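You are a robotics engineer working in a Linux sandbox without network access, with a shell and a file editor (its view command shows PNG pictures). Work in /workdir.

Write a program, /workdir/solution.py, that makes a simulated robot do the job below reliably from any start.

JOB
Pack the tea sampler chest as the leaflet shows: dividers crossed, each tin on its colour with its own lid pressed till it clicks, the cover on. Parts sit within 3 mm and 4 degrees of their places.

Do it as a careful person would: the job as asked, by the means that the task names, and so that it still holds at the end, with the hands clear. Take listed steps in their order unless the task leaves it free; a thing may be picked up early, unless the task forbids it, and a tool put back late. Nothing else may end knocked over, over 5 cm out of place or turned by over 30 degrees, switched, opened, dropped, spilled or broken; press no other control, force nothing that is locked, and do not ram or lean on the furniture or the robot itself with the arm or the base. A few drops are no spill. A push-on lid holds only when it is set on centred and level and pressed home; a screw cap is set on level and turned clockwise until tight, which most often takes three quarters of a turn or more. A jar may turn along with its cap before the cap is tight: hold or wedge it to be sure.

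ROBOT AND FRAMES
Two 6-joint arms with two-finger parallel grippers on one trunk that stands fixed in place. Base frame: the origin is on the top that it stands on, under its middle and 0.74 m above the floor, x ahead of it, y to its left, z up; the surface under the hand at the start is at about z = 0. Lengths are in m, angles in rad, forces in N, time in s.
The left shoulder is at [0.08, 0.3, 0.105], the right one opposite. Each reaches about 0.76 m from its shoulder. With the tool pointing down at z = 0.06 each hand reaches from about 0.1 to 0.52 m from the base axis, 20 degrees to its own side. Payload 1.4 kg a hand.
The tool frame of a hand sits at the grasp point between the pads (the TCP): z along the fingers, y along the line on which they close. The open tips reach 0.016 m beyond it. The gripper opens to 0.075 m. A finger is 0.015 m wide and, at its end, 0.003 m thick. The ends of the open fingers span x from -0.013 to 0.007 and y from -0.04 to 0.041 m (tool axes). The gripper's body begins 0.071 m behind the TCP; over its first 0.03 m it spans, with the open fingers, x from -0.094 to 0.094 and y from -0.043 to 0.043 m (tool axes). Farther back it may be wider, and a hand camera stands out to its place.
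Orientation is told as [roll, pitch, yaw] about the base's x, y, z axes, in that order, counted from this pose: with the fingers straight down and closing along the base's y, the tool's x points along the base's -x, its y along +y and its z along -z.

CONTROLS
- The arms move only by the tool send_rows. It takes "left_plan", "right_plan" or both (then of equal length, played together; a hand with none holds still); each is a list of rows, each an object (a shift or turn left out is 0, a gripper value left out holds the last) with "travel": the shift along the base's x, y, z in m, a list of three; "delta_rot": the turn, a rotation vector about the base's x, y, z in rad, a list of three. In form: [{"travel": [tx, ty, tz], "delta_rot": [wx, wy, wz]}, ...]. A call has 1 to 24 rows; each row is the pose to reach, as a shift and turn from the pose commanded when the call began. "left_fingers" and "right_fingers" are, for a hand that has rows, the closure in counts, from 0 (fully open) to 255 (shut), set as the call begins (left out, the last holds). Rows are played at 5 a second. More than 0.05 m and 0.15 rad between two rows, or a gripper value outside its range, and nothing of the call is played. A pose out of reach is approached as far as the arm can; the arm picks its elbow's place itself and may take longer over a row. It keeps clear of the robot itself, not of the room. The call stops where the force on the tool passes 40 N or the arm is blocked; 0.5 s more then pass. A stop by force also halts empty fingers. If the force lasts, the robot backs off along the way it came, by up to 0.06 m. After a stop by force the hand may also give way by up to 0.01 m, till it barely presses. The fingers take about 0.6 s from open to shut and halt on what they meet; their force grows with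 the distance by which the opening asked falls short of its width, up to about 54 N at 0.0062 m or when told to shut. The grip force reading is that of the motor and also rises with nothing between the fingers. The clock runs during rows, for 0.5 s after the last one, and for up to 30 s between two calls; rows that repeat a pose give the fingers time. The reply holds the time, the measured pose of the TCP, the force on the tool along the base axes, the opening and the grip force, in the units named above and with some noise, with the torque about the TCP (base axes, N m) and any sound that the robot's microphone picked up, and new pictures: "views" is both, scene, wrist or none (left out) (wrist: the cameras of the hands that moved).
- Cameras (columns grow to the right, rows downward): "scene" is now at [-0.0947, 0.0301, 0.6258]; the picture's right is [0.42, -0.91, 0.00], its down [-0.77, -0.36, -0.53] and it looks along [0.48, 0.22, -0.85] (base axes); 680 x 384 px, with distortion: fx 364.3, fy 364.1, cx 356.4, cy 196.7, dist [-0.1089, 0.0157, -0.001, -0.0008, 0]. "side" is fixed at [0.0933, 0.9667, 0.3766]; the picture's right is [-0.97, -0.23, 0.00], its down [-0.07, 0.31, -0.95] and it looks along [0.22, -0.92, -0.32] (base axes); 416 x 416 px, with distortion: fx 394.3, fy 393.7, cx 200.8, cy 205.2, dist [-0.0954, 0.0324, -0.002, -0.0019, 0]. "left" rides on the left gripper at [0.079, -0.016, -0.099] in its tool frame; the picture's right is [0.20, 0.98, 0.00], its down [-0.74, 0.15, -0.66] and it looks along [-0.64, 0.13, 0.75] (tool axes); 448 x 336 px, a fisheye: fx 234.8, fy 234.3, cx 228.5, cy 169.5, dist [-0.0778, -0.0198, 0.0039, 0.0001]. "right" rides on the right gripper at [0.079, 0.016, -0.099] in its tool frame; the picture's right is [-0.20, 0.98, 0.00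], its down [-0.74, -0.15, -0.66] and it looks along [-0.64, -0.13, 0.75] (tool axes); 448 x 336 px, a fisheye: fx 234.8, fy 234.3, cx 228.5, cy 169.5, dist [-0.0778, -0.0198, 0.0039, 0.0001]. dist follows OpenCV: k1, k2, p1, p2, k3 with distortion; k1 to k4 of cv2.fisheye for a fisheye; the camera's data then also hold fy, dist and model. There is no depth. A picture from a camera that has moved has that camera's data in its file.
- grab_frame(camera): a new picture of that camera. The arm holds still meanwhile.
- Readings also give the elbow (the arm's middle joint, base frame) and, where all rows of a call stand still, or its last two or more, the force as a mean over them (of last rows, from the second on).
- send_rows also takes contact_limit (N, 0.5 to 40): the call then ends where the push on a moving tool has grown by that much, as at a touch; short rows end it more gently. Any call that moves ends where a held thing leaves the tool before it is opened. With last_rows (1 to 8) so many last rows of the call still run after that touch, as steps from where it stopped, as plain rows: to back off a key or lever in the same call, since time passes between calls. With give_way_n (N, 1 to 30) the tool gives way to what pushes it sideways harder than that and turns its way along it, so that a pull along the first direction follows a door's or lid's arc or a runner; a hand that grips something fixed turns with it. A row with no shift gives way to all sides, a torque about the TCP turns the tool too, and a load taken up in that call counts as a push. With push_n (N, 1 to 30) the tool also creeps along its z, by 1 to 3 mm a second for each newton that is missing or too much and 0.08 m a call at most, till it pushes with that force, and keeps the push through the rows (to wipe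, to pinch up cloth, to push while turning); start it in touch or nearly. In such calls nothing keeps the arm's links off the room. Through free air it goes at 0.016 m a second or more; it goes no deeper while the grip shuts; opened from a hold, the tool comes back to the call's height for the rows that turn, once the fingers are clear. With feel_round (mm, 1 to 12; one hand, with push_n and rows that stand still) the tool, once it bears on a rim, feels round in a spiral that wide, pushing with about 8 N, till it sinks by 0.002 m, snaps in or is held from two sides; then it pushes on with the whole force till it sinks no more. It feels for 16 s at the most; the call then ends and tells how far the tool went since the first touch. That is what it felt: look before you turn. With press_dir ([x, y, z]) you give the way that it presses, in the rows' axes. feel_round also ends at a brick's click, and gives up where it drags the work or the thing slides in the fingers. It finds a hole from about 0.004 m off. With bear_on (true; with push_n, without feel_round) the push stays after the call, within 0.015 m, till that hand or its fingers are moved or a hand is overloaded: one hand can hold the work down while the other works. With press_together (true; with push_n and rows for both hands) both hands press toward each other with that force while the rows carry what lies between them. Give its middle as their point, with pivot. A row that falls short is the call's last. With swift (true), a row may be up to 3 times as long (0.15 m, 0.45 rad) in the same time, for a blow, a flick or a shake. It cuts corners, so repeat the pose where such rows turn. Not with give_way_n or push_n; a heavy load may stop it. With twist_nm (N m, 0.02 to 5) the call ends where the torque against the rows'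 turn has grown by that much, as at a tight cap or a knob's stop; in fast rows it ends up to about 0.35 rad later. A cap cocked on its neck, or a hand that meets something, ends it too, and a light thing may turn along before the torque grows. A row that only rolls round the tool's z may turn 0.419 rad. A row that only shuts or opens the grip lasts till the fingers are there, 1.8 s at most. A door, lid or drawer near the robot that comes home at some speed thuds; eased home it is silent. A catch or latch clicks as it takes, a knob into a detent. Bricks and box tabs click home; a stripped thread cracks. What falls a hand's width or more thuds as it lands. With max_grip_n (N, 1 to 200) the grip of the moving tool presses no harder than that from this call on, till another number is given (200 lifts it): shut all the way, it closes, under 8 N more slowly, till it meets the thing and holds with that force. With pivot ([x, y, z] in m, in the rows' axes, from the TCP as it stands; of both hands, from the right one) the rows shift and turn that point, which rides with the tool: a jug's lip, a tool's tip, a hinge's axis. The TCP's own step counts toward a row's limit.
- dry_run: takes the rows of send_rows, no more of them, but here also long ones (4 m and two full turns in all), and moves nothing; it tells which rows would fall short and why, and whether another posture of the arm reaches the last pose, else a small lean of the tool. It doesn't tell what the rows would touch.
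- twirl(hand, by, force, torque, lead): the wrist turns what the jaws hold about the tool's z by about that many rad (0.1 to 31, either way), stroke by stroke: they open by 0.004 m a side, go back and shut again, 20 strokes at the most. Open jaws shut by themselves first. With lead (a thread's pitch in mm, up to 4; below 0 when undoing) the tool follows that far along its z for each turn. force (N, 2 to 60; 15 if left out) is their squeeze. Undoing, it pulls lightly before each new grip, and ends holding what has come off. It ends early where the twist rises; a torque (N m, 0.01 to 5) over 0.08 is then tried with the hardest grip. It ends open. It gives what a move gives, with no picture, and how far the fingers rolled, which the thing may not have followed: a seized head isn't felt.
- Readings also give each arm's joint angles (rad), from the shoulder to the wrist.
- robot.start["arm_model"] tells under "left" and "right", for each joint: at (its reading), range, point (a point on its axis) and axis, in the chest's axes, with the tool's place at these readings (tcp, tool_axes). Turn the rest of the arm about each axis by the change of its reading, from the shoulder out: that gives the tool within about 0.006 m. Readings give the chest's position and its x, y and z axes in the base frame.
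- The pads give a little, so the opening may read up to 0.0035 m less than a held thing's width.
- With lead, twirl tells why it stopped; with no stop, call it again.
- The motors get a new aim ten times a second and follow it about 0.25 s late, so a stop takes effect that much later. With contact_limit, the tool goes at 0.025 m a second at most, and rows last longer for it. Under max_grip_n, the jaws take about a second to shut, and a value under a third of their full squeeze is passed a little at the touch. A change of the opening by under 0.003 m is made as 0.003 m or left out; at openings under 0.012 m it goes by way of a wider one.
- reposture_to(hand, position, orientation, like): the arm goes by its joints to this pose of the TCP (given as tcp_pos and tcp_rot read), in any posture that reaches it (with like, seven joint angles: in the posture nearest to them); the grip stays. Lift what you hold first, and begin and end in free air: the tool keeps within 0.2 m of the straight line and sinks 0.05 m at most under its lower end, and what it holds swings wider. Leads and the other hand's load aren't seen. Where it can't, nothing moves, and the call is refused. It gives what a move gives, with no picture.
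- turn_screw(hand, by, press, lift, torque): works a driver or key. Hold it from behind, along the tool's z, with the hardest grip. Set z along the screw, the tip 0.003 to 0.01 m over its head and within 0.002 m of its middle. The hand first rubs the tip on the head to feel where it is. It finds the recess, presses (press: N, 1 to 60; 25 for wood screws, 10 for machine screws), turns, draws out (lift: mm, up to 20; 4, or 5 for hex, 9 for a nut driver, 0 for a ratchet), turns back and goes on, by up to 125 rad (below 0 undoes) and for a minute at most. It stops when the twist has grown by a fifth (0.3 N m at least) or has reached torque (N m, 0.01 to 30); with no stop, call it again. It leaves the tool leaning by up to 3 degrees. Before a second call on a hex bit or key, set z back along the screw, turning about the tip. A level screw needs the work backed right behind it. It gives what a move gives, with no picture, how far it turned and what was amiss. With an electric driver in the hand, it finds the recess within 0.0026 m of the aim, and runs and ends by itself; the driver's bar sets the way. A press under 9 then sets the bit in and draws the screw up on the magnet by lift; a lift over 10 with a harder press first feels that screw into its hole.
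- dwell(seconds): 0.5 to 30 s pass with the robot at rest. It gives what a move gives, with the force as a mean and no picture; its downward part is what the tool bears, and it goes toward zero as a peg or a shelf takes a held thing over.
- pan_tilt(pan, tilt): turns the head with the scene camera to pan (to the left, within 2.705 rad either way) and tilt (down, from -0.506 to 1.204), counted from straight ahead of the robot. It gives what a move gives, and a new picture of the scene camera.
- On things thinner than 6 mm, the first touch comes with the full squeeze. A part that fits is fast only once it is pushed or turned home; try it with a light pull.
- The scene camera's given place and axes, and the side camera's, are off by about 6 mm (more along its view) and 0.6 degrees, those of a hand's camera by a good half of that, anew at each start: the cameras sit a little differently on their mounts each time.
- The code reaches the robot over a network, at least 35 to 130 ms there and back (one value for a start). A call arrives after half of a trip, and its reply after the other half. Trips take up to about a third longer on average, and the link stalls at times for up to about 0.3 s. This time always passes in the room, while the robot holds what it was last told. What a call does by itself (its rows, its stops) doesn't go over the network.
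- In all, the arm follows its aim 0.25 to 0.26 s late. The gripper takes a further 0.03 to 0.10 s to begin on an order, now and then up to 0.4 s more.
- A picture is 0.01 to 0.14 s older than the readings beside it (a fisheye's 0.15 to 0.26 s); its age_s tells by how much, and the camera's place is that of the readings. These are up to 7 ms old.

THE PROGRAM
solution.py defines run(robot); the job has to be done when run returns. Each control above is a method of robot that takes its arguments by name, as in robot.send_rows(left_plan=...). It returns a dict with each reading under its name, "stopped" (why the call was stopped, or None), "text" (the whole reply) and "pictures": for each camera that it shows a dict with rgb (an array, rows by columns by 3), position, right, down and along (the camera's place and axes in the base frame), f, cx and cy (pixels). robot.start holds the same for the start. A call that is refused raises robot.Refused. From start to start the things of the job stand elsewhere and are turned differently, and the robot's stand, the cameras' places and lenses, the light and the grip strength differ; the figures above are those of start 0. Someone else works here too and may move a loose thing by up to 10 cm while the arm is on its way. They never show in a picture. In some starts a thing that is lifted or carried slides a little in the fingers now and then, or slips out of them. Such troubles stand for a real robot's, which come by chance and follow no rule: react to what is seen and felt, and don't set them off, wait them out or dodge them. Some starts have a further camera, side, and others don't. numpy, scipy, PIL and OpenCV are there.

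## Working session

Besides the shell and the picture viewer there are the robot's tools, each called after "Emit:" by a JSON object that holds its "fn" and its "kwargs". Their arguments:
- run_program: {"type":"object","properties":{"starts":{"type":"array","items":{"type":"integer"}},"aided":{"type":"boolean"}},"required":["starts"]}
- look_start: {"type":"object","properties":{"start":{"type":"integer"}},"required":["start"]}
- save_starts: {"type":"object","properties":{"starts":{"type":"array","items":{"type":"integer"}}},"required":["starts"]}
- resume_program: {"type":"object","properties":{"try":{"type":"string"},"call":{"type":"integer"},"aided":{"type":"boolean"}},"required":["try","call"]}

Start 0 reads:
t: 0.0
left_tcp_pos: [0.3965, 0.2955, 0.1215]
left_tcp_rot: [-0.007, 0.009, 0.0]
left_ft_force: [0.4, 0.9, -0.2]
left_torque: [-0.01, -0.01, 0.02]
left_width: 0.075
left_grasp_force: 0.0
left_joint angles: [0.009, 0.433, 0.0, 1.311, 1.405, 1.564, 0.009]
left_elbow: [0.1911, 0.2991, 0.345]
right_tcp_pos: [0.3989, -0.2959, 0.1245]
right_tcp_rot: [0.006, 0.01, 0.002]
right_ft_force: [-0.1, 0.8, -0.9]
right_torque: [-0.01, 0.01, -0.01]
right_width: 0.075
right_grasp_force: 0.0
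right_joint angles: [0.009, 0.447, 0.0, 1.281, 1.424, 1.564, 0.007]
right_elbow: [0.194, -0.2991, 0.343]
chest position: [-0.0, -0.0002, 0.1049]
chest axes: [[1.0, 0.0, 0.0], [0.0, 1.0, 0.0], [0.0, 0.0, 1.0]]
head pan, tilt: [0.431, 1.014]
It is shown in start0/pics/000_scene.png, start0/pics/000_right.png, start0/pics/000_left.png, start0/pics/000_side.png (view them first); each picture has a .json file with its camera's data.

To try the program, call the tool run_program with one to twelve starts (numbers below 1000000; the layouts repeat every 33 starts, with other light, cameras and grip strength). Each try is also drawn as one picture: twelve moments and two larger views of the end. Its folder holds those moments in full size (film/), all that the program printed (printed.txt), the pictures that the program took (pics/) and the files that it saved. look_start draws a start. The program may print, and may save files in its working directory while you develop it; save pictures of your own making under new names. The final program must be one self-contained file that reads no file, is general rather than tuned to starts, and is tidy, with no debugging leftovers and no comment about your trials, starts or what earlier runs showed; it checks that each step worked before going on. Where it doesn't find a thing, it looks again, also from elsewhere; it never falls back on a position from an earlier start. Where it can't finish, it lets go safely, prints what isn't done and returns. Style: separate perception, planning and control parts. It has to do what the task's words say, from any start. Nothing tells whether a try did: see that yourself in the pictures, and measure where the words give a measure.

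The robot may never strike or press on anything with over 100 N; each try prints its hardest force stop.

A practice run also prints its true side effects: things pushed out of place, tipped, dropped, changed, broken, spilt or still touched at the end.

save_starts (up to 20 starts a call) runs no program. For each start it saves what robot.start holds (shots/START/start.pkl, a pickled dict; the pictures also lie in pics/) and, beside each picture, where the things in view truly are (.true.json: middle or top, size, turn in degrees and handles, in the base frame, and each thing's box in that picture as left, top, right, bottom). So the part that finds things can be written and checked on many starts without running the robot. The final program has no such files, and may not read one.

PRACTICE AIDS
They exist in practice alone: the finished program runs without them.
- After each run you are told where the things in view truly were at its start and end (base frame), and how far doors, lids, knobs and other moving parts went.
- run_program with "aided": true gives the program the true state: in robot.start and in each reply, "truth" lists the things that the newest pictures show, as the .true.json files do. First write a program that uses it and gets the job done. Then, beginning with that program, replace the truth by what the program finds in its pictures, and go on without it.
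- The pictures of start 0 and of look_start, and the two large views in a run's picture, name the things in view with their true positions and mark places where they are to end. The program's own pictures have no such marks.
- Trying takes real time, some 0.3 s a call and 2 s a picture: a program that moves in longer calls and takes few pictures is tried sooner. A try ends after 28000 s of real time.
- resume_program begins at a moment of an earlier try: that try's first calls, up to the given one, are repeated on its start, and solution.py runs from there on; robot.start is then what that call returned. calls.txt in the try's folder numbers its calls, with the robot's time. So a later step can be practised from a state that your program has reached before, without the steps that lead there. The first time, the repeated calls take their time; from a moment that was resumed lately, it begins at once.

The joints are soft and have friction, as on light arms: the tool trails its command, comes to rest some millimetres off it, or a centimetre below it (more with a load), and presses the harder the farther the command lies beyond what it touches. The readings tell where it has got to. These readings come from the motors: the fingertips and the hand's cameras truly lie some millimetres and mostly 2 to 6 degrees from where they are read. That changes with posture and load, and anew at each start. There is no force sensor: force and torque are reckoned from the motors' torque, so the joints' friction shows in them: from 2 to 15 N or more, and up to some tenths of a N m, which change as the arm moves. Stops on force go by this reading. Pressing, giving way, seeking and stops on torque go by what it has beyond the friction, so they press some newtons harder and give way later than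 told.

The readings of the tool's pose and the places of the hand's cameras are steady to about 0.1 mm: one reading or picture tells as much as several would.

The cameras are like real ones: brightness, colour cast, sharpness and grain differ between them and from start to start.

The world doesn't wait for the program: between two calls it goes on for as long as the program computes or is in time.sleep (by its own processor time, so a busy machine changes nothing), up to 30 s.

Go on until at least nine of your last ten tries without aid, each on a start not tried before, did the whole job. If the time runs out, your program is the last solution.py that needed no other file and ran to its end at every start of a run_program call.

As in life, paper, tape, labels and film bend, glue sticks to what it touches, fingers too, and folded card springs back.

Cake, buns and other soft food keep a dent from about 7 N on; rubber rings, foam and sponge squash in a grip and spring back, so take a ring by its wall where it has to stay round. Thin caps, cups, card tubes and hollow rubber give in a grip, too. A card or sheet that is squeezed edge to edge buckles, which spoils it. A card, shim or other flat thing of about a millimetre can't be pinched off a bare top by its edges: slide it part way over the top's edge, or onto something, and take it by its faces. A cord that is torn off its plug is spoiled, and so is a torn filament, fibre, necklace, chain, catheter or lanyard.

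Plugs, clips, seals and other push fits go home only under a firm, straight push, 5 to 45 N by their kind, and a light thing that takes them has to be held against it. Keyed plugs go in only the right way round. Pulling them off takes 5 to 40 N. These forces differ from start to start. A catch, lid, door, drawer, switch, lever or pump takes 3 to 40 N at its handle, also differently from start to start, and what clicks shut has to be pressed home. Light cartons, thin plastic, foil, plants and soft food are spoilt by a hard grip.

```bash
cd /workdir; ls -laR . | head -50; cat start0/pics/*.json; nproc; free -g; python3 -c "import cv2, scipy, numpy, sys; print(cv2.__version__, scipy.__version__, numpy.__version__, sys.version)"; pip list 2>/dev/null
```

```text
.:
total 16
drwxr-xr-x  4 agent agent 4096 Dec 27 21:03 .
drwxr-xr-x 22 root  root  4096 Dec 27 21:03 ..
drwxr-xr-x  2 agent agent 4096 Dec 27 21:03 pics
drwxr-xr-x  3 agent agent 4096 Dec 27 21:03 start0

./pics:
total 8
drwxr-xr-x 2 agent agent 4096 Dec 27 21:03 .
drwxr-xr-x 4 agent agent 4096 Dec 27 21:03 ..

./start0:
total 12
drwxr-xr-x 3 agent agent 4096 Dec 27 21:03 .
drwxr-xr-x 4 agent agent 4096 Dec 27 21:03 ..
drwxr-xr-x 2 agent agent 4096 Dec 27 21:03 pics

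./start0/pics:
total 1064
drwxr-xr-x 2 agent agent   4096 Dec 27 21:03 .
drwxr-xr-x 3 agent agent   4096 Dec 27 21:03 ..
-rw-r--r-- 1 agent agent    274 Jan  1  1970 000_left.json
-rw-r--r-- 1 agent agent 223469 Jan  1  1970 000_left.png
-rw-r--r-- 1 agent agent    275 Jan  1  1970 000_right.json
-rw-r--r-- 1 agent agent 183900 Jan  1  1970 000_right.png
-rw-r--r-- 1 agent agent    277 Jan  1  1970 000_scene.json
-rw-r--r-- 1 agent agent 412521 Jan  1  1970 000_scene.png
-rw-r--r-- 1 agent agent    278 Jan  1  1970 000_side.json
-rw-r--r-- 1 agent agent 238566 Jan  1  1970 000_side.png
{"position": [0.3174, 0.28, 0.2219], "right": [-0.2017, 0.9794, -0.0048], "down": [0.7438, 0.1563, 0.6498], "along": [0.6372, 0.1275, -0.7601], "f": 234.8, "cx": 228.5, "cy": 169.5, "fy": 234.3, "dist": [-0.0778, -0.0198, 0.0039, 0.0001], "model": "fisheye", "age_s": 0.225}{"position": [0.3208, -0.2805, 0.2239], "right": [0.2026, 0.9792, 0.004], "down": [0.7446, -0.1567, 0.6489], "along": [0.636, -0.1284, -0.7609], "f": 234.8, "cx": 228.5, "cy": 169.5, "fy": 234.3, "dist": [-0.0778, -0.0198, 0.0039, 0.0001], "model": "fisheye", "age_s": 0.216}{"position": [-0.0947, 0.0301, 0.6258], "right": [0.4185, -0.9082, 0.0], "down": [-0.771, -0.3552, -0.5286], "along": [0.4801, 0.2212, -0.8489], "f": 364.3, "cx": 356.4, "cy": 196.7, "fy": 364.1, "dist": [-0.1089, 0.0157, -0.001, -0.0008, 0], "model": "radial", "age_s": 0.028}{"position": [0.0933, 0.9667, 0.3766], "right": [-0.9733, -0.2296, 0.0], "down": [-0.0729, 0.3092, -0.9482], "along": [0.2177, -0.9229, -0.3177], "f": 394.3, "cx": 200.8, "cy": 205.2, "fy": 393.7, "dist": [-0.0954, 0.0324, -0.002, -0.0019, 0], "model": "radial", "age_s": 0.029}2
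               total        used        free      shared  buff/cache   available
Mem:               3           0           3           0           0           3
Swap:              0           0           0
4.12.0 1.16.1 2.3.5 3.13.15 (main, Aug  5 2026, 12:25:43) [GCC 15.3.0]
```

View /workdir/start0/pics/000_scene.png

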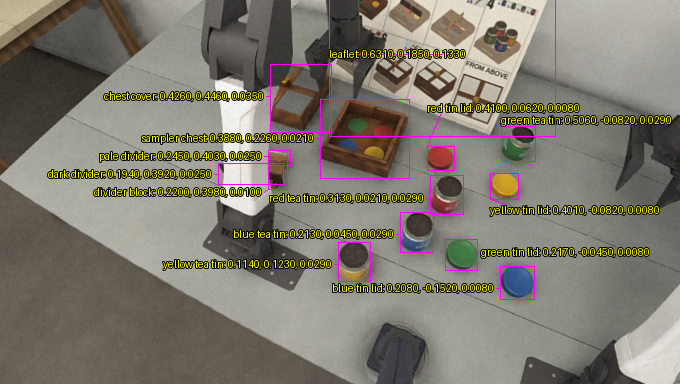

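View /workdir/start0/pics/000_right.png

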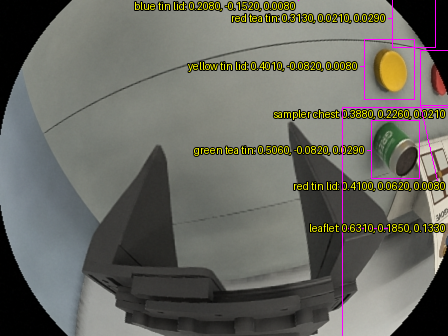

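View /workdir/start0/pics/000_left.png

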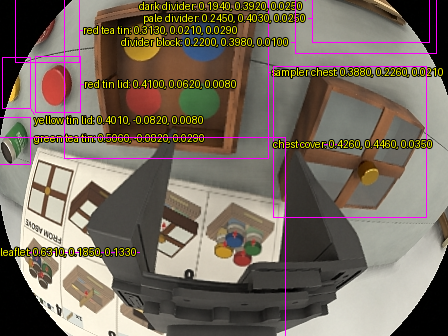

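View /workdir/start0/pics/000_side.png

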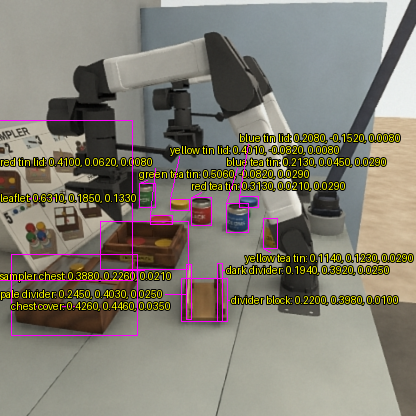

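Emit:
{"fn": "save_starts", "kwargs": {"starts": [0,1,2,3,4,5,6,7,8,9,10,11,12,13,14,15,16,17,18,19]}}

```text
shots/0: start.pkl, pics/000_scene.true.json, pics/000_right.true.json, pics/000_left.true.json, pics/000_side.true.json
shots/1: start.pkl, pics/000_scene.true.json, pics/000_right.true.json, pics/000_left.true.json, pics/000_side.true.json
shots/2: start.pkl, pics/000_scene.true.json, pics/000_right.true.json, pics/000_left.true.json, pics/000_side.true.json
shots/3: start.pkl, pics/000_scene.true.json, pics/000_right.true.json, pics/000_left.true.json, pics/000_side.true.json
shots/4: start.pkl, pics/000_scene.true.json, pics/000_right.true.json, pics/000_left.true.json, pics/000_side.true.json
shots/5: start.pkl, pics/000_scene.true.json, pics/000_right.true.json, pics/000_left.true.json, pics/000_side.true.json
shots/6: start.pkl, pics/000_scene.true.json, pics/000_right.true.json, pics/000_left.true.json, pics/000_side.true.json
shots/7: start.pkl, pics/000_scene.true.json, pics/000_right.true.json, pics/000_left.true.json, pics/000_side.true.json
shots/8: start.pkl, pics/000_scene.true.json, pics/000_right.true.json, pics/000_left.true.json, pics/000_side.true.json
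shots/9: start.pkl, pics/000_scene.true.json, pics/000_right.true.json, pics/000_left.true.json, pics/000_side.true.json
shots/10: start.pkl, pics/000_scene.true.json, pics/000_right.true.json, pics/000_left.true.json, pics/000_side.true.json
shots/11: start.pkl, pics/000_scene.true.json, pics/000_right.true.json, pics/000_left.true.json, pics/000_side.true.json
shots/12: start.pkl, pics/000_scene.true.json, pics/000_right.true.json, pics/000_left.true.json, pics/000_side.true.json
shots/13: start.pkl, pics/000_scene.true.json, pics/000_right.true.json, pics/000_left.true.json, pics/000_side.true.json
shots/14: start.pkl, pics/000_scene.true.json, pics/000_right.true.json, pics/000_left.true.json, pics/000_side.true.json
shots/15: start.pkl, pics/000_scene.true.json, pics/000_right.true.json, pics/000_left.true.json, pics/000_side.true.json
shots/16: start.pkl, pics/000_scene.true.json, pics/000_right.true.json, pics/000_left.true.json, pics/000_side.true.json
shots/17: start.pkl, pics/000_scene.true.json, pics/000_right.true.json, pics/000_left.true.json, pics/000_side.true.json
shots/18: start.pkl, pics/000_scene.true.json, pics/000_right.true.json, pics/000_left.true.json, pics/000_side.true.json
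shots/19: start.pkl, pics/000_scene.true.json, pics/000_right.true.json, pics/000_left.true.json, pics/000_side.true.json
```

Emit:
{"fn": "look_start", "kwargs": {"start": 1}}

```text
t: 0.0
left_tcp_pos: [0.3967, 0.2955, 0.1317]
left_tcp_rot: [-0.007, 0.007, 0.0]
left_ft_force: [0.7, -0.4, -1.0]
left_torque: [0.0, -0.02, -0.03]
left_width: 0.0749
left_grasp_force: 0.0
left_joint angles: [0.009, 0.436, 0.0, 1.265, 1.445, 1.564, 0.009]
left_elbow: [0.1918, 0.2989, 0.344]
right_tcp_pos: [0.3956, -0.2957, 0.1284]
right_tcp_rot: [0.005, 0.012, -0.002]
right_ft_force: [-0.1, -0.6, 0.0]
right_torque: [0.0, 0.0, -0.04]
right_width: 0.0749
right_grasp_force: 0.1
right_joint angles: [0.009, 0.435, 0.0, 1.281, 1.436, 1.566, 0.01]
right_elbow: [0.1911, -0.2989, 0.3439]
chest position: [0.0001, 0.0001, 0.105]
chest axes: [[1.0, 0.0, 0.0], [0.0, 1.0, 0.0], [0.0, 0.0, 1.0]]
head pan, tilt: [0.002, 0.981]
pictures: runs/002_start1/pics/000_scene.png, runs/002_start1/pics/000_right.png, runs/002_start1/pics/000_left.png, runs/002_start1/pics/000_side.png
```

```bash
cd /workdir; cat shots/0/pics/000_scene.true.json; echo; python3 -c "
import pickle
d=pickle.load(open('shots/0/start.pkl','rb'))
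for k,v in d.items():
    if k=='pictures':
        for c,p in v.items(): print(c,{a:(b if a!='rgb' else b.shape) for a,b in p.items()})
    else: print(k,':',v)
"; ls -R shots/0 runs
```

```text
{"time_s": 0.0, "things": [{"name": "sampler chest", "centre": [0.388, 0.226, 0.021], "size": [0.156, 0.148, 0.042], "yaw": -175.0, "tilt": 0, "foot_top_z": [0.0, 0.042], "box": [320, 99, 409, 178]}, {"name": "dark divider", "centre": [0.194, 0.392, 0.025], "size": [0.134, 0.003, 0.033], "yaw": -77.0, "tilt": 0, "foot_top_z": [0.008, 0.041], "box": [218, 163, 283, 184]}, {"name": "pale divider", "centre": [0.245, 0.403, 0.025], "size": [0.126, 0.003, 0.033], "yaw": -77.0, "tilt": 0, "foot_top_z": [0.008, 0.041], "box": [268, 150, 290, 165]}, {"name": "red tea tin", "centre": [0.313, 0.021, 0.029], "size": [0.054, 0.054, 0.058], "yaw": -108.0, "tilt": 0, "foot_top_z": [0.0, 0.058], "box": [430, 175, 463, 214]}, {"name": "yellow tea tin", "centre": [0.114, 0.123, 0.029], "size": [0.054, 0.054, 0.058], "yaw": -78.0, "tilt": 0, "foot_top_z": [0.0, 0.058], "box": [338, 242, 370, 281]}, {"name": "green tea tin", "centre": [0.506, -0.082, 0.029], "size": [0.054, 0.054, 0.058], "yaw": -102.0, "tilt": 0, "foot_top_z": [0.0, 0.058], "box": [501, 126, 535, 161]}, {"name": "blue tea tin", "centre": [0.213, 0.045, 0.029], "size": [0.054, 0.054, 0.058], "yaw": -101.0, "tilt": 0, "foot_top_z": [0.0, 0.058], "box": [400, 212, 433, 252]}, {"name": "chest cover", "centre": [0.426, 0.446, 0.035], "size": [0.155, 0.147, 0.069], "yaw": 93.0, "tilt": 0, "foot_top_z": [0.0, 0.069], "box": [270, 64, 331, 132]}, {"name": "red tin lid", "centre": [0.41, 0.062, 0.008], "size": [0.055, 0.055, 0.015], "yaw": 56.0, "tilt": 0, "foot_top_z": [0.0, 0.015], "box": [427, 146, 454, 170]}, {"name": "yellow tin lid",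 "centre": [0.401, -0.082, 0.008], "size": [0.055, 0.055, 0.015], "yaw": 84.0, "tilt": 0, "foot_top_z": [0.0, 0.015], "box": [490, 173, 518, 199]}, {"name": "green tin lid", "centre": [0.217, -0.045, 0.008], "size": [0.055, 0.055, 0.015], "yaw": 137.0, "tilt": 0, "foot_top_z": [0.0, 0.015], "box": [445, 239, 477, 270]}, {"name": "blue tin lid", "centre": [0.208, -0.152, 0.008], "size": [0.055, 0.055, 0.015], "yaw": -8.0, "tilt": 0, "foot_top_z": [0.0, 0.015], "box": [500, 266, 534, 299]}, {"name": "divider block", "centre": [0.22, 0.398, 0.01], "size": [0.11, 0.072, 0.02], "yaw": -77.0, "tilt": 0, "foot_top_z": [0.0, 0.02], "box": [268, 159, 287, 189]}, {"name": "leaflet", "centre": [0.631, 0.185, 0.133], "size": [0.42, 0.193, 0.265], "yaw": -92.0, "tilt": 0, "foot_top_z": [0.0, 0.265], "box": [329, -29, 555, 136]}]}
stopped : None
text : t: 0.0
left_tcp_pos: [0.3965, 0.2955, 0.1215]
left_tcp_rot: [-0.007, 0.009, 0.0]
left_ft_force: [0.4, 0.9, -0.2]
left_torque: [-0.01, -0.01, 0.02]
left_width: 0.075
left_grasp_force: 0.0
left_joint angles: [0.009, 0.433, 0.0, 1.311, 1.405, 1.564, 0.009]
left_elbow: [0.1911, 0.2991, 0.345]
right_tcp_pos: [0.3989, -0.2959, 0.1245]
right_tcp_rot: [0.006, 0.01, 0.002]
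right_ft_force: [-0.1, 0.8, -0.9]
right_torque: [-0.01, 0.01, -0.01]
right_width: 0.075
right_grasp_force: 0.0
right_joint angles: [0.009, 0.447, 0.0, 1.281, 1.424, 1.564, 0.007]
right_elbow: [0.194, -0.2991, 0.343]
chest position: [-0.0, -0.0002, 0.1049]
chest axes: [[1.0, 0.0, 0.0], [0.0, 1.0, 0.0], [0.0, 0.0, 1.0]]
head pan, tilt: [0.431, 1.014]
t : 0.0
left_tcp_pos : [0.3965, 0.2955, 0.1215]
left_tcp_rot : [-0.007, 0.009, 0.0]
left_ft_force : [0.4, 0.9, -0.2]
left_torque : [-0.01, -0.01, 0.02]
left_width : 0.075
left_grasp_force : 0.0
left_joint angles : [0.009, 0.433, 0.0, 1.311, 1.405, 1.564, 0.009]
left_elbow : [0.1911, 0.2991, 0.345]
right_tcp_pos : [0.3989, -0.2959, 0.1245]
right_tcp_rot : [0.006, 0.01, 0.002]
right_ft_force : [-0.1, 0.8, -0.9]
right_torque : [-0.01, 0.01, -0.01]
right_width : 0.075
right_grasp_force : 0.0
right_joint angles : [0.009, 0.447, 0.0, 1.281, 1.424, 1.564, 0.007]
right_elbow : [0.194, -0.2991, 0.343]
chest position : [-0.0, -0.0002, 0.1049]
chest axes : [[1.0, 0.0, 0.0], [0.0, 1.0, 0.0], [0.0, 0.0, 1.0]]
head pan, tilt : [0.431, 1.014]
scene {'position': array([-0.0947,  0.0301,  0.6258]), 'right': array([ 0.4185, -0.9082,  0.    ]), 'down': array([-0.771 , -0.3552, -0.5286]), 'along': array([ 0.4801,  0.2212, -0.8489]), 'f': 364.3, 'cx': 356.4, 'cy': 196.7, 'fy': 364.1, 'dist': array([-0.1089,  0.0157, -0.001 , -0.0008,  0.    ]), 'model': 'radial', 'age_s': 0.028, 'rgb': (384, 680, 3)}
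right {'position': array([ 0.3208, -0.2805,  0.2239]), 'right': array([0.2026, 0.9792, 0.004 ]), 'down': array([ 0.7446, -0.1567,  0.6489]), 'along': array([ 0.636 , -0.1284, -0.7609]), 'f': 234.8, 'cx': 228.5, 'cy': 169.5, 'fy': 234.3, 'dist': array([-0.0778, -0.0198,  0.0039,  0.0001]), 'model': 'fisheye', 'age_s': 0.216, 'rgb': (336, 448, 3)}
left {'position': array([0.3174, 0.28  , 0.2219]), 'right': array([-0.2017,  0.9794, -0.0048]), 'down': array([0.7438, 0.1563, 0.6498]), 'along': array([ 0.6372,  0.1275, -0.7601]), 'f': 234.8, 'cx': 228.5, 'cy': 169.5, 'fy': 234.3, 'dist': array([-0.0778, -0.0198,  0.0039,  0.0001]), 'model': 'fisheye', 'age_s': 0.225, 'rgb': (336, 448, 3)}
side {'position': array([0.0933, 0.9667, 0.3766]), 'right': array([-0.9733, -0.2296,  0.    ]), 'down': array([-0.0729,  0.3092, -0.9482]), 'along': array([ 0.2177, -0.9229, -0.3177]), 'f': 394.3, 'cx': 200.8, 'cy': 205.2, 'fy': 393.7, 'dist': array([-0.0954,  0.0324, -0.002 , -0.0019,  0.    ]), 'model': 'radial', 'age_s': 0.029, 'rgb': (416, 416, 3)}
arm_model : {'left': {'at': [0.0089, 0.43337, 0.0, 1.31109, 1.40551, 1.56434, 0.00908], 'range': [[-2.58309, 3.01942], [-1.53589, 2.05949], [0.0, 0.0], [0.03491, 3.05433], [-1.53589, 1.53589], [0.03491, 3.10669], [-2.05949, 2.05949]], 'point': [[0.06, 0.3, -0.0409], [0.08, 0.2998, 0.0], [0.08, 0.2998, 0.0], [0.1908, 0.2988, 0.2396], [0.4425, 0.2966, 0.2564], [0.4814, 0.2963, 0.1821], [0.4416, 0.2964, 0.1471]], 'axis': [[0.0, 0.0, -1.0], [0.0089, 1.0, 0.0], [0.0, 0.0, 0.0], [0.0089, 1.0, 0.0], [0.0089, 1.0, 0.0], [0.9999, -0.0089, -0.0084], [0.0085, 0.0064, 0.9999]], 'slides': [False, False, False, False, False, False, False], 'tcp': [0.3965, 0.2955, 0.0165], 'tool_axes': [[-1.0, -0.0002, 0.0085], [-0.0003, 1.0, -0.0064], [-0.0085, -0.0064, -0.9999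]]}, 'right': {'at': [0.00855, 0.44593, 0.0, 1.28142, 1.42401, 1.56469, 0.00646], 'range': [[-2.58309, 3.01942], [-1.53589, 2.05949], [0.0, 0.0], [0.03491, 3.05433], [-1.53589, 1.53589], [0.03491, 3.10669], [-2.05949, 2.05949]], 'point': [[0.06, -0.3, -0.0409], [0.08, -0.2998, 0.0], [0.08, -0.2998, 0.0], [0.1939, -0.2988, 0.2382], [0.4452, -0.2967, 0.2593], [0.484, -0.2964, 0.1849], [0.4441, -0.2965, 0.15]], 'axis': [[0.0, 0.0, 1.0], [-0.0086, 1.0, 0.0], [0.0, 0.0, 0.0], [-0.0086, 1.0, 0.0], [-0.0086, 1.0, 0.0], [-0.9999, -0.0086, 0.0098], [-0.0099, 0.006, -0.9999]], 'slides': [False, False, False, False, False, False, False], 'tcp': [0.3989, -0.2958, 0.0194], 'tool_axes': [[-1.0, -0.0021, 0.0098], [-0.0021, 1.0, 0.0061], [-0.0099, 0.006, -0.9999]]}}
runs:
002_start1

runs/002_start1:
pics

runs/002_start1/pics:
000_left.json
000_left.png
000_right.json
000_right.png
000_scene.json
000_scene.png
000_side.json
000_side.png

shots/0:
pics
start.pkl

shots/0/pics:
000_left.json
000_left.png
000_left.true.json
000_right.json
000_right.png
000_right.true.json
000_scene.json
000_scene.png
000_scene.true.json
000_side.json
000_side.png
000_side.true.json
```

View /workdir/runs/002_start1/pics/000_scene.png

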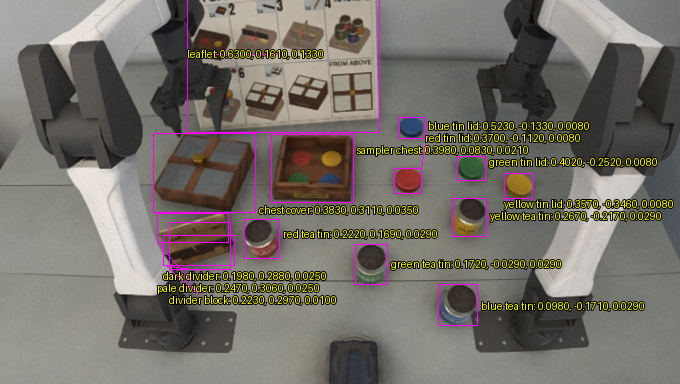

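Emit:
{"fn": "save_starts", "kwargs": {"starts": [20,21,22,23,24,25,26,27,28,29,30,31,32]}}

```text
shots/20: start.pkl, pics/000_scene.true.json, pics/000_right.true.json, pics/000_left.true.json, pics/000_side.true.json
shots/21: start.pkl, pics/000_scene.true.json, pics/000_right.true.json, pics/000_left.true.json, pics/000_side.true.json
shots/22: start.pkl, pics/000_scene.true.json, pics/000_right.true.json, pics/000_left.true.json, pics/000_side.true.json
shots/23: start.pkl, pics/000_scene.true.json, pics/000_right.true.json, pics/000_left.true.json, pics/000_side.true.json
shots/24: start.pkl, pics/000_scene.true.json, pics/000_right.true.json, pics/000_left.true.json, pics/000_side.true.json
shots/25: start.pkl, pics/000_scene.true.json, pics/000_right.true.json, pics/000_left.true.json, pics/000_side.true.json
shots/26: start.pkl, pics/000_scene.true.json, pics/000_right.true.json, pics/000_left.true.json, pics/000_side.true.json
shots/27: start.pkl, pics/000_scene.true.json, pics/000_right.true.json, pics/000_left.true.json, pics/000_side.true.json
shots/28: start.pkl, pics/000_scene.true.json, pics/000_right.true.json, pics/000_left.true.json, pics/000_side.true.json
shots/29: start.pkl, pics/000_scene.true.json, pics/000_right.true.json, pics/000_left.true.json, pics/000_side.true.json
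shots/30: start.pkl, pics/000_scene.true.json, pics/000_right.true.json, pics/000_left.true.json, pics/000_side.true.json
shots/31: start.pkl, pics/000_scene.true.json, pics/000_right.true.json, pics/000_left.true.json, pics/000_side.true.json
shots/32: start.pkl, pics/000_scene.true.json, pics/000_right.true.json, pics/000_left.true.json, pics/000_side.true.json
```

```bash
cd /workdir; mkdir -p tools tmp; cat > tools/tab.py <<'E'
import json,glob,pickle,numpy as np
for s in range(33):
    T={}
    for f in glob.glob(f'shots/{s}/pics/*.true.json'):
        for t in json.load(open(f))['things']: T[t['name']]=t
    d=pickle.load(open(f'shots/{s}/start.pkl','rb'))
    def g(n,y=True):
        if n not in T: return '--'
        t=T[n]; return '(%d,%d%s)'%(t['centre'][0]*1000,t['centre'][1]*1000,(',%d'%t['yaw'] if y else ''))
    print(s,'ch',g('sampler chest'),'cov',g('chest cover'),'blk',g('divider block'),'dk',g('dark divider'),'pl',g('pale divider'),'lf',g('leaflet'), 'S' if 'side' in d['pictures'] else '')
    print('    tins',*[g(c+' tea tin',0) for c in ['red','yellow','green','blue']],'lids',*[g(c+' tin lid',0) for c in ['red','yellow','green','blue']], [T[n]['size'] for n in ['sampler chest','red tea tin','dark divider'] if n in T], [n for n in T if not any(k in n for k in ['tin','divider','chest','leaflet'])])
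E
python3 tools/tab.py
```

```text
0 ch (388,226,-175) cov (426,446,93) blk (220,398,-77) dk (194,392,-77) pl (245,403,-77) lf (631,185,-92) S
    tins (313,21) (114,123) (506,-82) (213,45) lids (410,62) (401,-82) (217,-45) (208,-152) [[0.156, 0.148, 0.042], [0.054, 0.054, 0.058], [0.134, 0.003, 0.033]] []
1 ch (398,83,-92) cov (383,311,-101) blk (223,297,-70) dk (198,288,-70) pl (247,306,-70) lf (630,161,-85) S
    tins (222,169) (267,-217) (172,-29) (98,-171) lids (370,-112) (357,-346) (402,-252) (523,-133) [[0.156, 0.148, 0.042], [0.054, 0.054, 0.058], [0.134, 0.003, 0.033]] []
2 ch (317,31,-89) cov (388,257,-81) blk (220,224,-113) dk (196,234,-113) pl (244,214,-113) lf (622,97,-96) S
    tins (428,-176) (250,-129) (151,34) (440,9) lids (451,114) (352,-101) (107,-162) (450,-75) [[0.156, 0.148, 0.042], [0.054, 0.054, 0.058], [0.134, 0.003, 0.033]] []
3 ch (333,-156,-110) cov (399,91,-89) blk (163,4,-100) dk (138,9,-100) pl (189,-1,-100) lf (620,-150,-91) S
    tins (154,-150) (166,-239) (261,-351) (386,-438) lids (454,-308) (371,-532) (66,-510) (280,-446) [[0.156, 0.148, 0.042], [0.054, 0.054, 0.058], [0.134, 0.003, 0.033]] []
4 ch (285,113,-86) cov (335,344,-90) blk (197,280,-88) dk (171,279,-88) pl (223,281,-88) lf (572,61,-93) S
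    tins (352,-53) (402,-141) (151,-42) (11,-131) lids (78,118) (213,-119) (428,-240) (333,-310) [[0.156, 0.148, 0.042], [0.054, 0.054, 0.058], [0.134, 0.003, 0.033]] []
5 ch (308,68,-78) cov (405,308,102) blk (232,250,-60) dk (210,237,-60) pl (255,263,-60) lf (629,44,-88) S
    tins (301,-81) (472,85) (324,-199) (95,-125) lids (406,-156) (168,73) (234,-178) (191,-349) [[0.156, 0.148, 0.042], [0.054, 0.054, 0.058], [0.134, 0.003, 0.033]] []
6 ch (208,174,-92) cov (387,386,-86) blk (222,352,-115) dk (199,363,-115) pl (246,341,-115) lf (587,180,-91) S
    tins (276,-8) (290,-190) (372,-34) (176,-160) lids (386,156) (136,24) (412,-166) (384,48) [[0.156, 0.148, 0.042], [0.054, 0.054, 0.058], [0.134, 0.003, 0.033]] []
7 ch (328,217,-6) cov (339,422,-79) blk (184,401,-104) dk (159,408,-104) pl (209,395,-104) lf (562,283,-87) S
    tins (538,-73) (136,217) (384,-165) (273,-235) lids (123,84) (126,-38) (254,-91) (410,6) [[0.156, 0.148, 0.042], [0.054, 0.054, 0.058], [0.134, 0.003, 0.033]] []
8 ch (317,211,-89) cov (401,440,100) blk (255,445,-91) dk (229,446,-91) pl (281,445,-91) lf (627,248,-89) S
    tins (48,-102) (236,31) (154,315) (340,-273) lids (445,-153) (259,-86) (346,12) (458,258) [[0.156, 0.148, 0.042], [0.054, 0.054, 0.058], [0.134, 0.003, 0.033]] []
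9 ch (221,33,164) cov (388,242,88) blk (238,242,-114) dk (214,253,-114) pl (262,231,-114) lf (627,145,-87) S
    tins (197,-136) (439,-109) (231,-371) (399,84) lids (304,-175) (569,-169) (173,-274) (474,-220) [[0.156, 0.148, 0.042], [0.054, 0.054, 0.058], [0.134, 0.003, 0.033]] []
10 ch (292,250,130) cov (386,471,-95) blk (196,465,-92) dk (170,466,-92) pl (222,464,-92) lf (595,367,-92) S
    tins (322,9) (274,94) (361,-119) (205,-90) lids (452,106) (245,-218) (137,141) (437,23) [[0.156, 0.148, 0.042], [0.054, 0.054, 0.058], [0.134, 0.003, 0.033]] []
11 ch (349,141,-69) cov (388,392,-90) blk (255,347,-98) dk (230,351,-98) pl (281,343,-98) lf (616,157,-83) S
    tins (290,-121) (147,190) (183,-258) (158,-9) lids (481,-154) (348,-240) (371,-28) (154,83) [[0.156, 0.148, 0.042], [0.054, 0.054, 0.058], [0.134, 0.003, 0.033]] []
12 ch (198,55,120) cov (417,279,-85) blk (243,249,-107) dk (218,256,-107) pl (268,241,-107) lf (628,154,-93) S
    tins (459,-36) (386,137) (462,-158) (358,-49) lids (249,-339) (442,-334) (238,-219) (226,-106) [[0.156, 0.148, 0.042], [0.054, 0.054, 0.058], [0.134, 0.003, 0.033]] []
13 ch (339,162,-86) cov (401,362,-100) blk (246,347,-96) dk (220,350,-96) pl (271,344,-96) lf (612,227,-90) S
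    tins (66,-110) (286,-33) (186,172) (457,-120) lids (177,75) (275,-155) (259,-252) (451,-12) [[0.156, 0.148, 0.042], [0.054, 0.054, 0.058], [0.134, 0.003, 0.033]] []
14 ch (380,172,85) cov (406,391,-100) blk (193,365,-89) dk (167,364,-89) pl (219,365,-89) lf (631,109,-93) S
    tins (342,-81) (254,-187) (144,-72) (190,34) lids (159,154) (136,-185) (502,-165) (456,-53) [[0.156, 0.148, 0.042], [0.054, 0.054, 0.058], [0.134, 0.003, 0.033]] []
15 ch (320,115,89) cov (398,324,-94) blk (167,239,-85) dk (141,236,-85) pl (193,241,-85) lf (633,112,-97) S
    tins (326,-51) (225,-28) (530,-168) (150,118) lids (463,16) (367,-270) (238,-183) (270,-270) [[0.156, 0.148, 0.042], [0.054, 0.054, 0.058], [0.134, 0.003, 0.033]] []
16 ch (293,-11,-173) cov (355,203,98) blk (172,214,-94) dk (147,216,-94) pl (198,213,-94) lf (579,-8,-96) S
    tins (344,-394) (119,-64) (105,30) (549,-284) lids (240,-470) (345,-261) (218,-238) (319,-151) [[0.156, 0.148, 0.042], [0.054, 0.054, 0.058], [0.134, 0.003, 0.033]] []
17 ch (336,124,-68) cov (393,397,-93) blk (187,350,-66) dk (164,340,-66) pl (211,361,-66) lf (600,232,-94) S
    tins (155,194) (127,-21) (371,-25) (443,-136) lids (308,-290) (336,-124) (195,-203) (137,-108) [[0.156, 0.148, 0.042], [0.054, 0.054, 0.058], [0.134, 0.003, 0.033]] []
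18 ch (299,112,-98) cov (380,357,-94) blk (192,366,-79) dk (167,361,-79) pl (218,371,-79) lf (623,52,-83) S
    tins (214,-45) (120,190) (439,134) (434,-169) lids (169,-270) (448,-73) (287,-173) (338,-43) [[0.156, 0.148, 0.042], [0.054, 0.054, 0.058], [0.134, 0.003, 0.033]] []
19 ch (331,71,15) cov (416,281,88) blk (227,249,-58) dk (204,236,-58) pl (249,263,-58) lf (637,70,-98) S
    tins (97,-77) (436,-87) (549,-200) (148,15) lids (301,-170) (195,-88) (160,-184) (231,-284) [[0.156, 0.148, 0.042], [0.054, 0.054, 0.058], [0.134, 0.003, 0.033]] []
20 ch (517,-4,-156) cov (768,-101,-158) blk (724,145,-175) dk (722,171,-175) pl (726,119,-175) lf (588,-346,179) S
    tins (116,-32) (273,-276) (317,31) (354,281) lids (345,-58) (216,-35) (289,-171) (224,86) [[0.156, 0.148, 0.042], [0.054, 0.054, 0.058], [0.134, 0.003, 0.033]] []
21 ch (310,115,-81) cov (406,338,-74) blk (233,305,-78) dk (208,300,-78) pl (259,311,-78) lf (620,133,-88) S
    tins (133,183) (277,-160) (410,-104) (601,-146) lids (442,20) (478,-194) (171,-52) (377,-310) [[0.156, 0.148, 0.042], [0.054, 0.054, 0.058], [0.134, 0.003, 0.033]] []
22 ch (201,175,-12) cov (362,507,146) blk (181,398,-111) dk (157,407,-111) pl (205,389,-111) lf (581,118,-83) S
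    tins (262,-213) (260,-63) (356,294) (61,90) lids (367,132) (138,1) (28,-124) (405,-22) [[0.156, 0.148, 0.042], [0.054, 0.054, 0.058], [0.134, 0.003, 0.033]] []
23 ch (240,158,89) cov (407,382,99) blk (228,356,-92) dk (202,357,-92) pl (254,355,-92) lf (640,166,-99) S
    tins (411,156) (402,-88) (526,-148) (214,-131) lids (432,-4) (310,-13) (210,-261) (426,-175) [[0.156, 0.148, 0.042], [0.054, 0.054, 0.058], [0.134, 0.003, 0.033]] []
24 ch (361,358,173) cov (387,541,-95) blk (148,426,-86) dk (122,424,-86) pl (174,427,-86) lf (611,403,-89) S
    tins (302,210) (182,263) (140,112) (431,102) lids (466,201) (383,-39) (99,19) (302,119) [[0.156, 0.148, 0.042], [0.054, 0.054, 0.058], [0.134, 0.003, 0.033]] []
25 ch (303,-50,-87) cov (385,202,-101) blk (143,105,-114) dk (119,116,-114) pl (166,94,-114) lf (617,-90,-94) S
    tins (283,-218) (381,-230) (306,-408) (418,-357) lids (455,-63) (140,-422) (134,-124) (174,-279) [[0.156, 0.148, 0.042], [0.054, 0.054, 0.058], [0.134, 0.003, 0.033]] []
26 ch (312,-134,-92) cov (416,74,-100) blk (202,83,-105) dk (177,89,-105) pl (227,76,-105) lf (635,-120,-87) S
    tins (254,-474) (346,-375) (474,-133) (159,-247) lids (161,-82) (127,-551) (483,-398) (68,-466) [[0.156, 0.148, 0.042], [0.054, 0.054, 0.058], [0.134, 0.003, 0.033]] []
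27 ch (226,155,-179) cov (388,333,-98) blk (204,332,-62) dk (181,319,-62) pl (227,344,-62) lf (612,49,-82) S
    tins (269,-68) (155,-38) (411,97) (225,-150) lids (361,-104) (329,-186) (470,-220) (264,-273) [[0.156, 0.148, 0.042], [0.054, 0.054, 0.058], [0.134, 0.003, 0.033]] []
28 ch (235,139,-16) cov (389,370,-94) blk (236,354,-98) dk (210,358,-98) pl (262,351,-98) lf (642,164,-83) S
    tins (76,-90) (251,-54) (349,-246) (483,-128) lids (439,233) (149,-212) (437,24) (406,148) [[0.156, 0.148, 0.042], [0.054, 0.054, 0.058], [0.134, 0.003, 0.033]] []
29 ch (383,40,82) cov (392,285,-70) blk (187,185,-72) dk (162,177,-72) pl (212,193,-72) lf (648,74,-84) S
    tins (250,-405) (233,34) (432,-136) (131,39) lids (349,-234) (85,-139) (445,-332) (327,-141) [[0.156, 0.148, 0.042], [0.054, 0.054, 0.058], [0.134, 0.003, 0.033]] []
30 ch (310,46,-88) cov (424,252,-86) blk (227,266,-74) dk (202,259,-74) pl (252,273,-74) lf (637,123,-96) S
    tins (425,-125) (292,-315) (505,-311) (312,-113) lids (207,-210) (455,94) (144,83) (92,-87) [[0.156, 0.148, 0.042], [0.054, 0.054, 0.058], [0.134, 0.003, 0.033]] []
31 ch (371,144,171) cov (380,381,-178) blk (181,343,-81) dk (156,339,-81) pl (207,347,-81) lf (605,207,-82) S
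    tins (36,-93) (187,215) (308,-58) (160,14) lids (351,-165) (181,-68) (294,-295) (442,-106) [[0.156, 0.148, 0.042], [0.054, 0.054, 0.058], [0.134, 0.003, 0.033]] []
32 ch (342,163,-85) cov (379,346,-89) blk (230,382,-88) dk (204,381,-88) pl (256,382,-88) lf (620,235,-78) S
    tins (216,-186) (154,239) (277,-27) (199,-7) lids (468,-124) (172,110) (413,-35) (331,-254) [[0.156, 0.148, 0.042], [0.054, 0.054, 0.058], [0.134, 0.003, 0.033]] []
```

```bash
cd /workdir; cat > tools/mont.py <<'E'
import sys,cv2,numpy as np
def mont(files,out,cols,scale=1.0,labels=None):
    ims=[cv2.imread(f) if isinstance(f,str) else f for f in files]
    ims=[cv2.resize(i,None,fx=scale,fy=scale,interpolation=cv2.INTER_AREA if scale<1 else cv2.INTER_CUBIC) for i in ims]
    h=max(i.shape[0] for i in ims); w=max(i.shape[1] for i in ims)
    rows=(len(ims)+cols-1)//cols
    M=np.zeros((rows*h,cols*w,3),np.uint8)
    for k,i in enumerate(ims):
        r,c=divmod(k,cols); M[r*h:r*h+i.shape[0],c*w:c*w+i.shape[1]]=i
        lab=labels[k] if labels else (files[k].replace('/pics','')[-28:] if isinstance(files[k],str) else str(k))
        cv2.putText(M,lab,(c*w+3,r*h+12),cv2.FONT_HERSHEY_SIMPLEX,0.42,(0,255,255),1)
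    cv2.imwrite(out,M)
if __name__=='__main__':
    mont(sys.argv[4:],sys.argv[1],int(sys.argv[2]),float(sys.argv[3]))
E
python3 tools/mont.py tmp/m.png 3 0.9 shots/{2,3,4,6,9,16,20,22,24}/pics/000_scene.png
```

```text
(no output)
```

View /workdir/tmp/m.png

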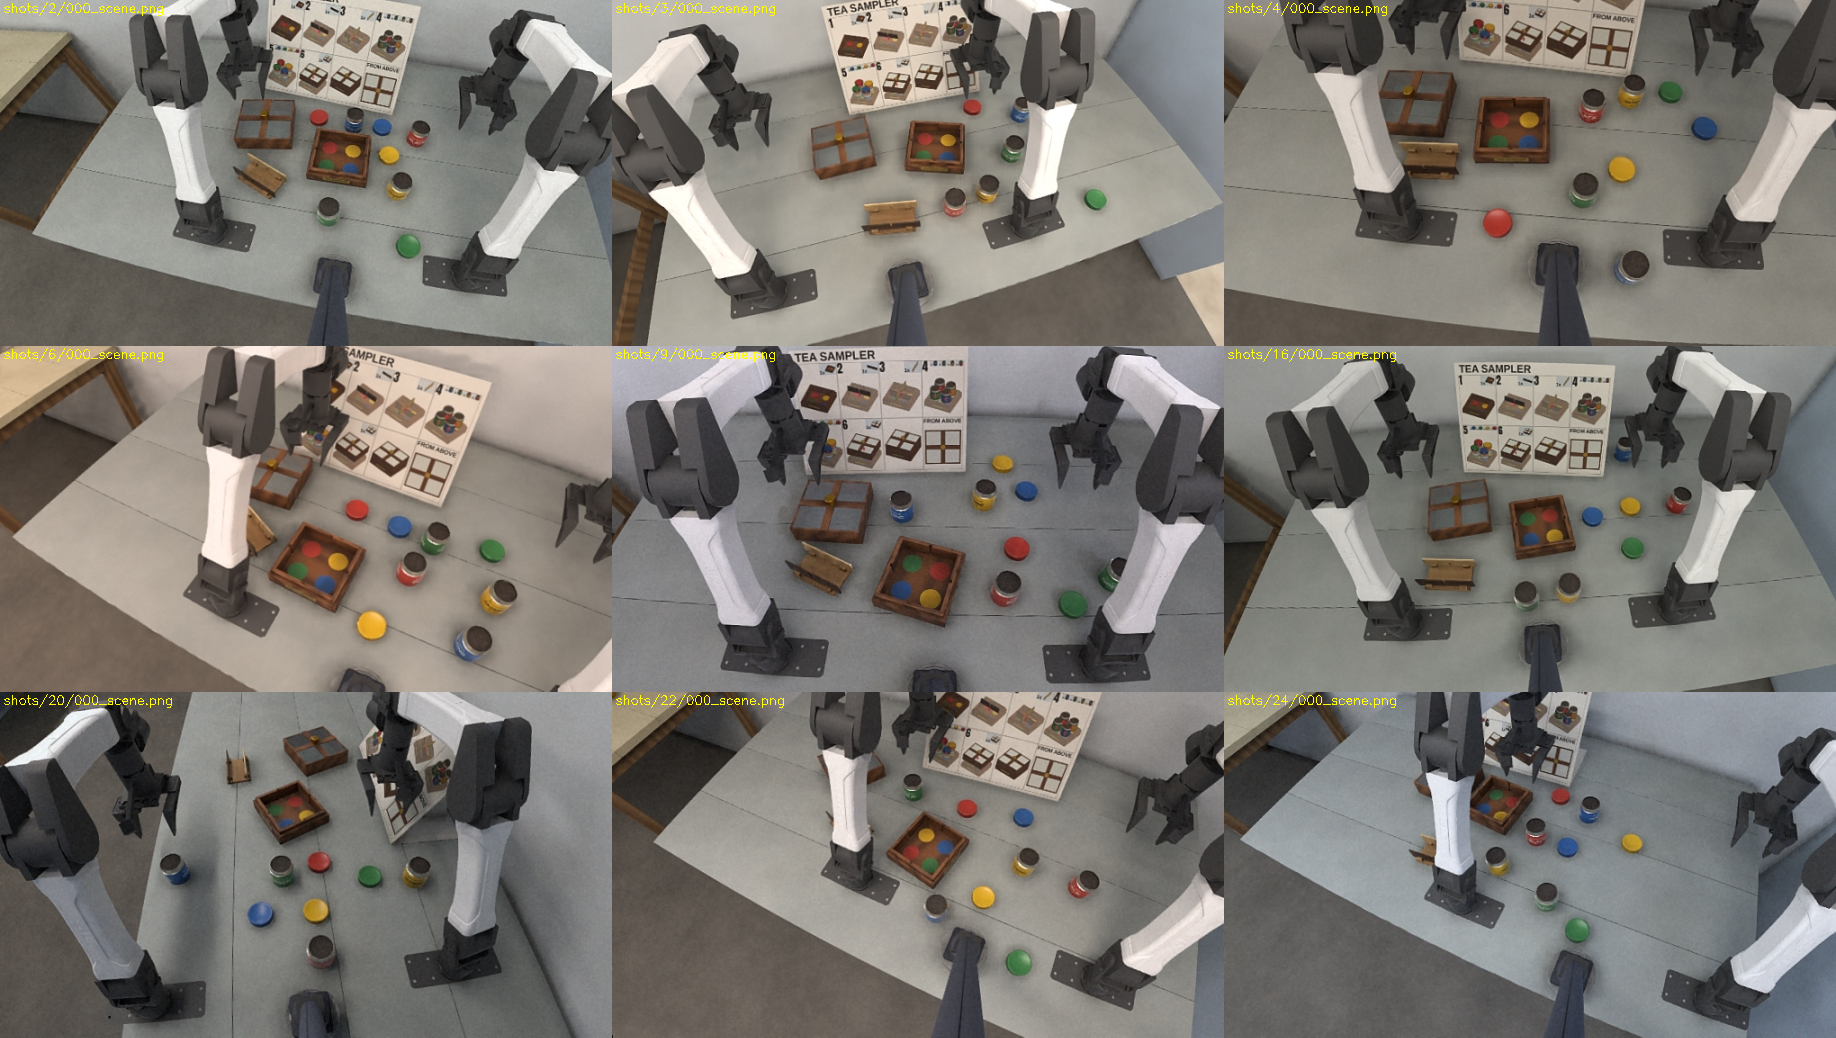

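```bash
cd /workdir; cat > tools/exlib.py <<'E'
import numpy as np, cv2, pickle
from scipy.spatial.transform import Rotation as Rot
R0=np.diag([-1.,1.,-1.])
def rpy2R(r): return Rot.from_euler('xyz',r).as_matrix()@R0
def R2rpy(R): return Rot.from_matrix(R@R0.T).as_euler('xyz')
class X:
    def __init__(s,robot):
        s.r=robot; s.last=robot.start; s.log=[]
        s.cmd={h:(np.array(s.last[h+'_tcp_pos']),rpy2R(s.last[h+'_tcp_rot'])) for h in('left','right')}
    def pose(s,h): return np.array(s.last[h+'_tcp_pos']),rpy2R(s.last[h+'_tcp_rot'])
    def note(s,r,tag=''):
        if 'left_tcp_pos' in r: s.last=r
        s.log.append((tag,r)); return r
    def move(s,h,p,rpy=None,R=None,step=0.04,hold=0,**kw):
        p0,Ra=s.cmd[h]; p=np.array(p,float)
        if R is None: R=Ra if rpy is None else rpy2R(rpy)
        rv=Rot.from_matrix(R@Ra.T).as_rotvec()
        n=max(1,int(np.ceil(max(np.linalg.norm(p-p0)/step,np.linalg.norm(rv)/0.14))))
        if n>22:
            s.move(h,(p+p0)/2,R=Rot.from_rotvec(rv/2).as_matrix()@Ra,step=step); return s.move(h,p,R=R,step=step,hold=hold,**kw)
        rows=[{'travel':list(map(float,(p-p0)*k/n)),'delta_rot':list(map(float,rv*k/n))} for k in range(1,n+1)]
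        rows+=[rows[-1]]*hold
        r=s.note(s.r.send_rows(**{h+'_plan':rows},**kw),'move')
        s.cmd[h]=(p,R)
        q,Q=s.pose(h)
        print(h,'cmd',p.round(4),'err',((q-p)*1000).round(1),'rot err',np.degrees(Rot.from_matrix(Q@R.T).as_rotvec()).round(1),'F',r[h+'_ft_force'],'w',r[h+'_width'],'q',r[h+'_joint angles'],'stop',r['stopped'])
        return r
    def grab(s,c): return s.note(s.r.grab_frame(camera=c),'grab')
    def save(s): pickle.dump(s.log,open('log.pkl','wb'))
E
cat tools/exlib.py > solution.py; cat >> solution.py <<'E'
def run(robot):
    x=X(robot)
    print([a for a in dir(robot) if not a.startswith('_')])
    r=x.move('left',[0.36,0.2,0.25],[0,-0.3,0]); print(r['text'])
    x.move('left',[0.42,0.15,0.27],[0,-0.5,-0.1]); r=x.grab('left'); print(r['text'], r.keys())
    x.move('left',[0.5,0.1,0.3],[0,-0.5,-0.1]); x.grab('left')
    x.move('left',[0.5,-0.02,0.3],[0,-0.5,-0.1]); x.grab('left')
    x.move('left',[0.5,-0.12,0.3],[0,-0.5,-0.1]); x.grab('left')
    x.move('left',[0.47,-0.12,0.2],[0,-0.5,-0.1]); x.grab('left')
    x.move('left',[0.47,-0.02,0.2],[0,-0.5,-0.1]); x.grab('left')
    x.move('left',[0.47,0.09,0.2],[0,-0.5,-0.1]); x.grab('left')
    x.move('left',[0.33,-0.01,0.12],[0,0,0]); x.grab('left')
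    x.move('left',[0.29,-0.01,0.07],[0,0,0]); x.grab('left')
    x.move('left',[0.29,-0.01,0.07],[0,0,-0.8]); x.grab('left')
    x.move('left',[0.29,-0.01,0.14],[0,0,0]); 
    x.move('left',[0.36,0.2,0.12],[0,0,0]); x.grab('left')
    x.move('left',[0.2,0.2,0.12],[0,0,0]);
    x.move('left',[0.19,0.21,0.07],[0,0,0]); x.grab('left')
    x.move('left',[0.25,0.21,0.07],[0,0,0]); x.grab('left')
    x.move('right',[0.345,-0.39,0.09],[0,0,0]); x.grab('right')
    x.move('right',[0.345,-0.26,0.09],[0,0,0]);
    x.move('right',[0.345,-0.26,0.04],[0,0,0]); x.grab('right')
    r=x.note(robot.pan_tilt(pan=0.0,tilt=0.7)); print(r['text'])
    x.save()
E
```

```text
(no output)
```

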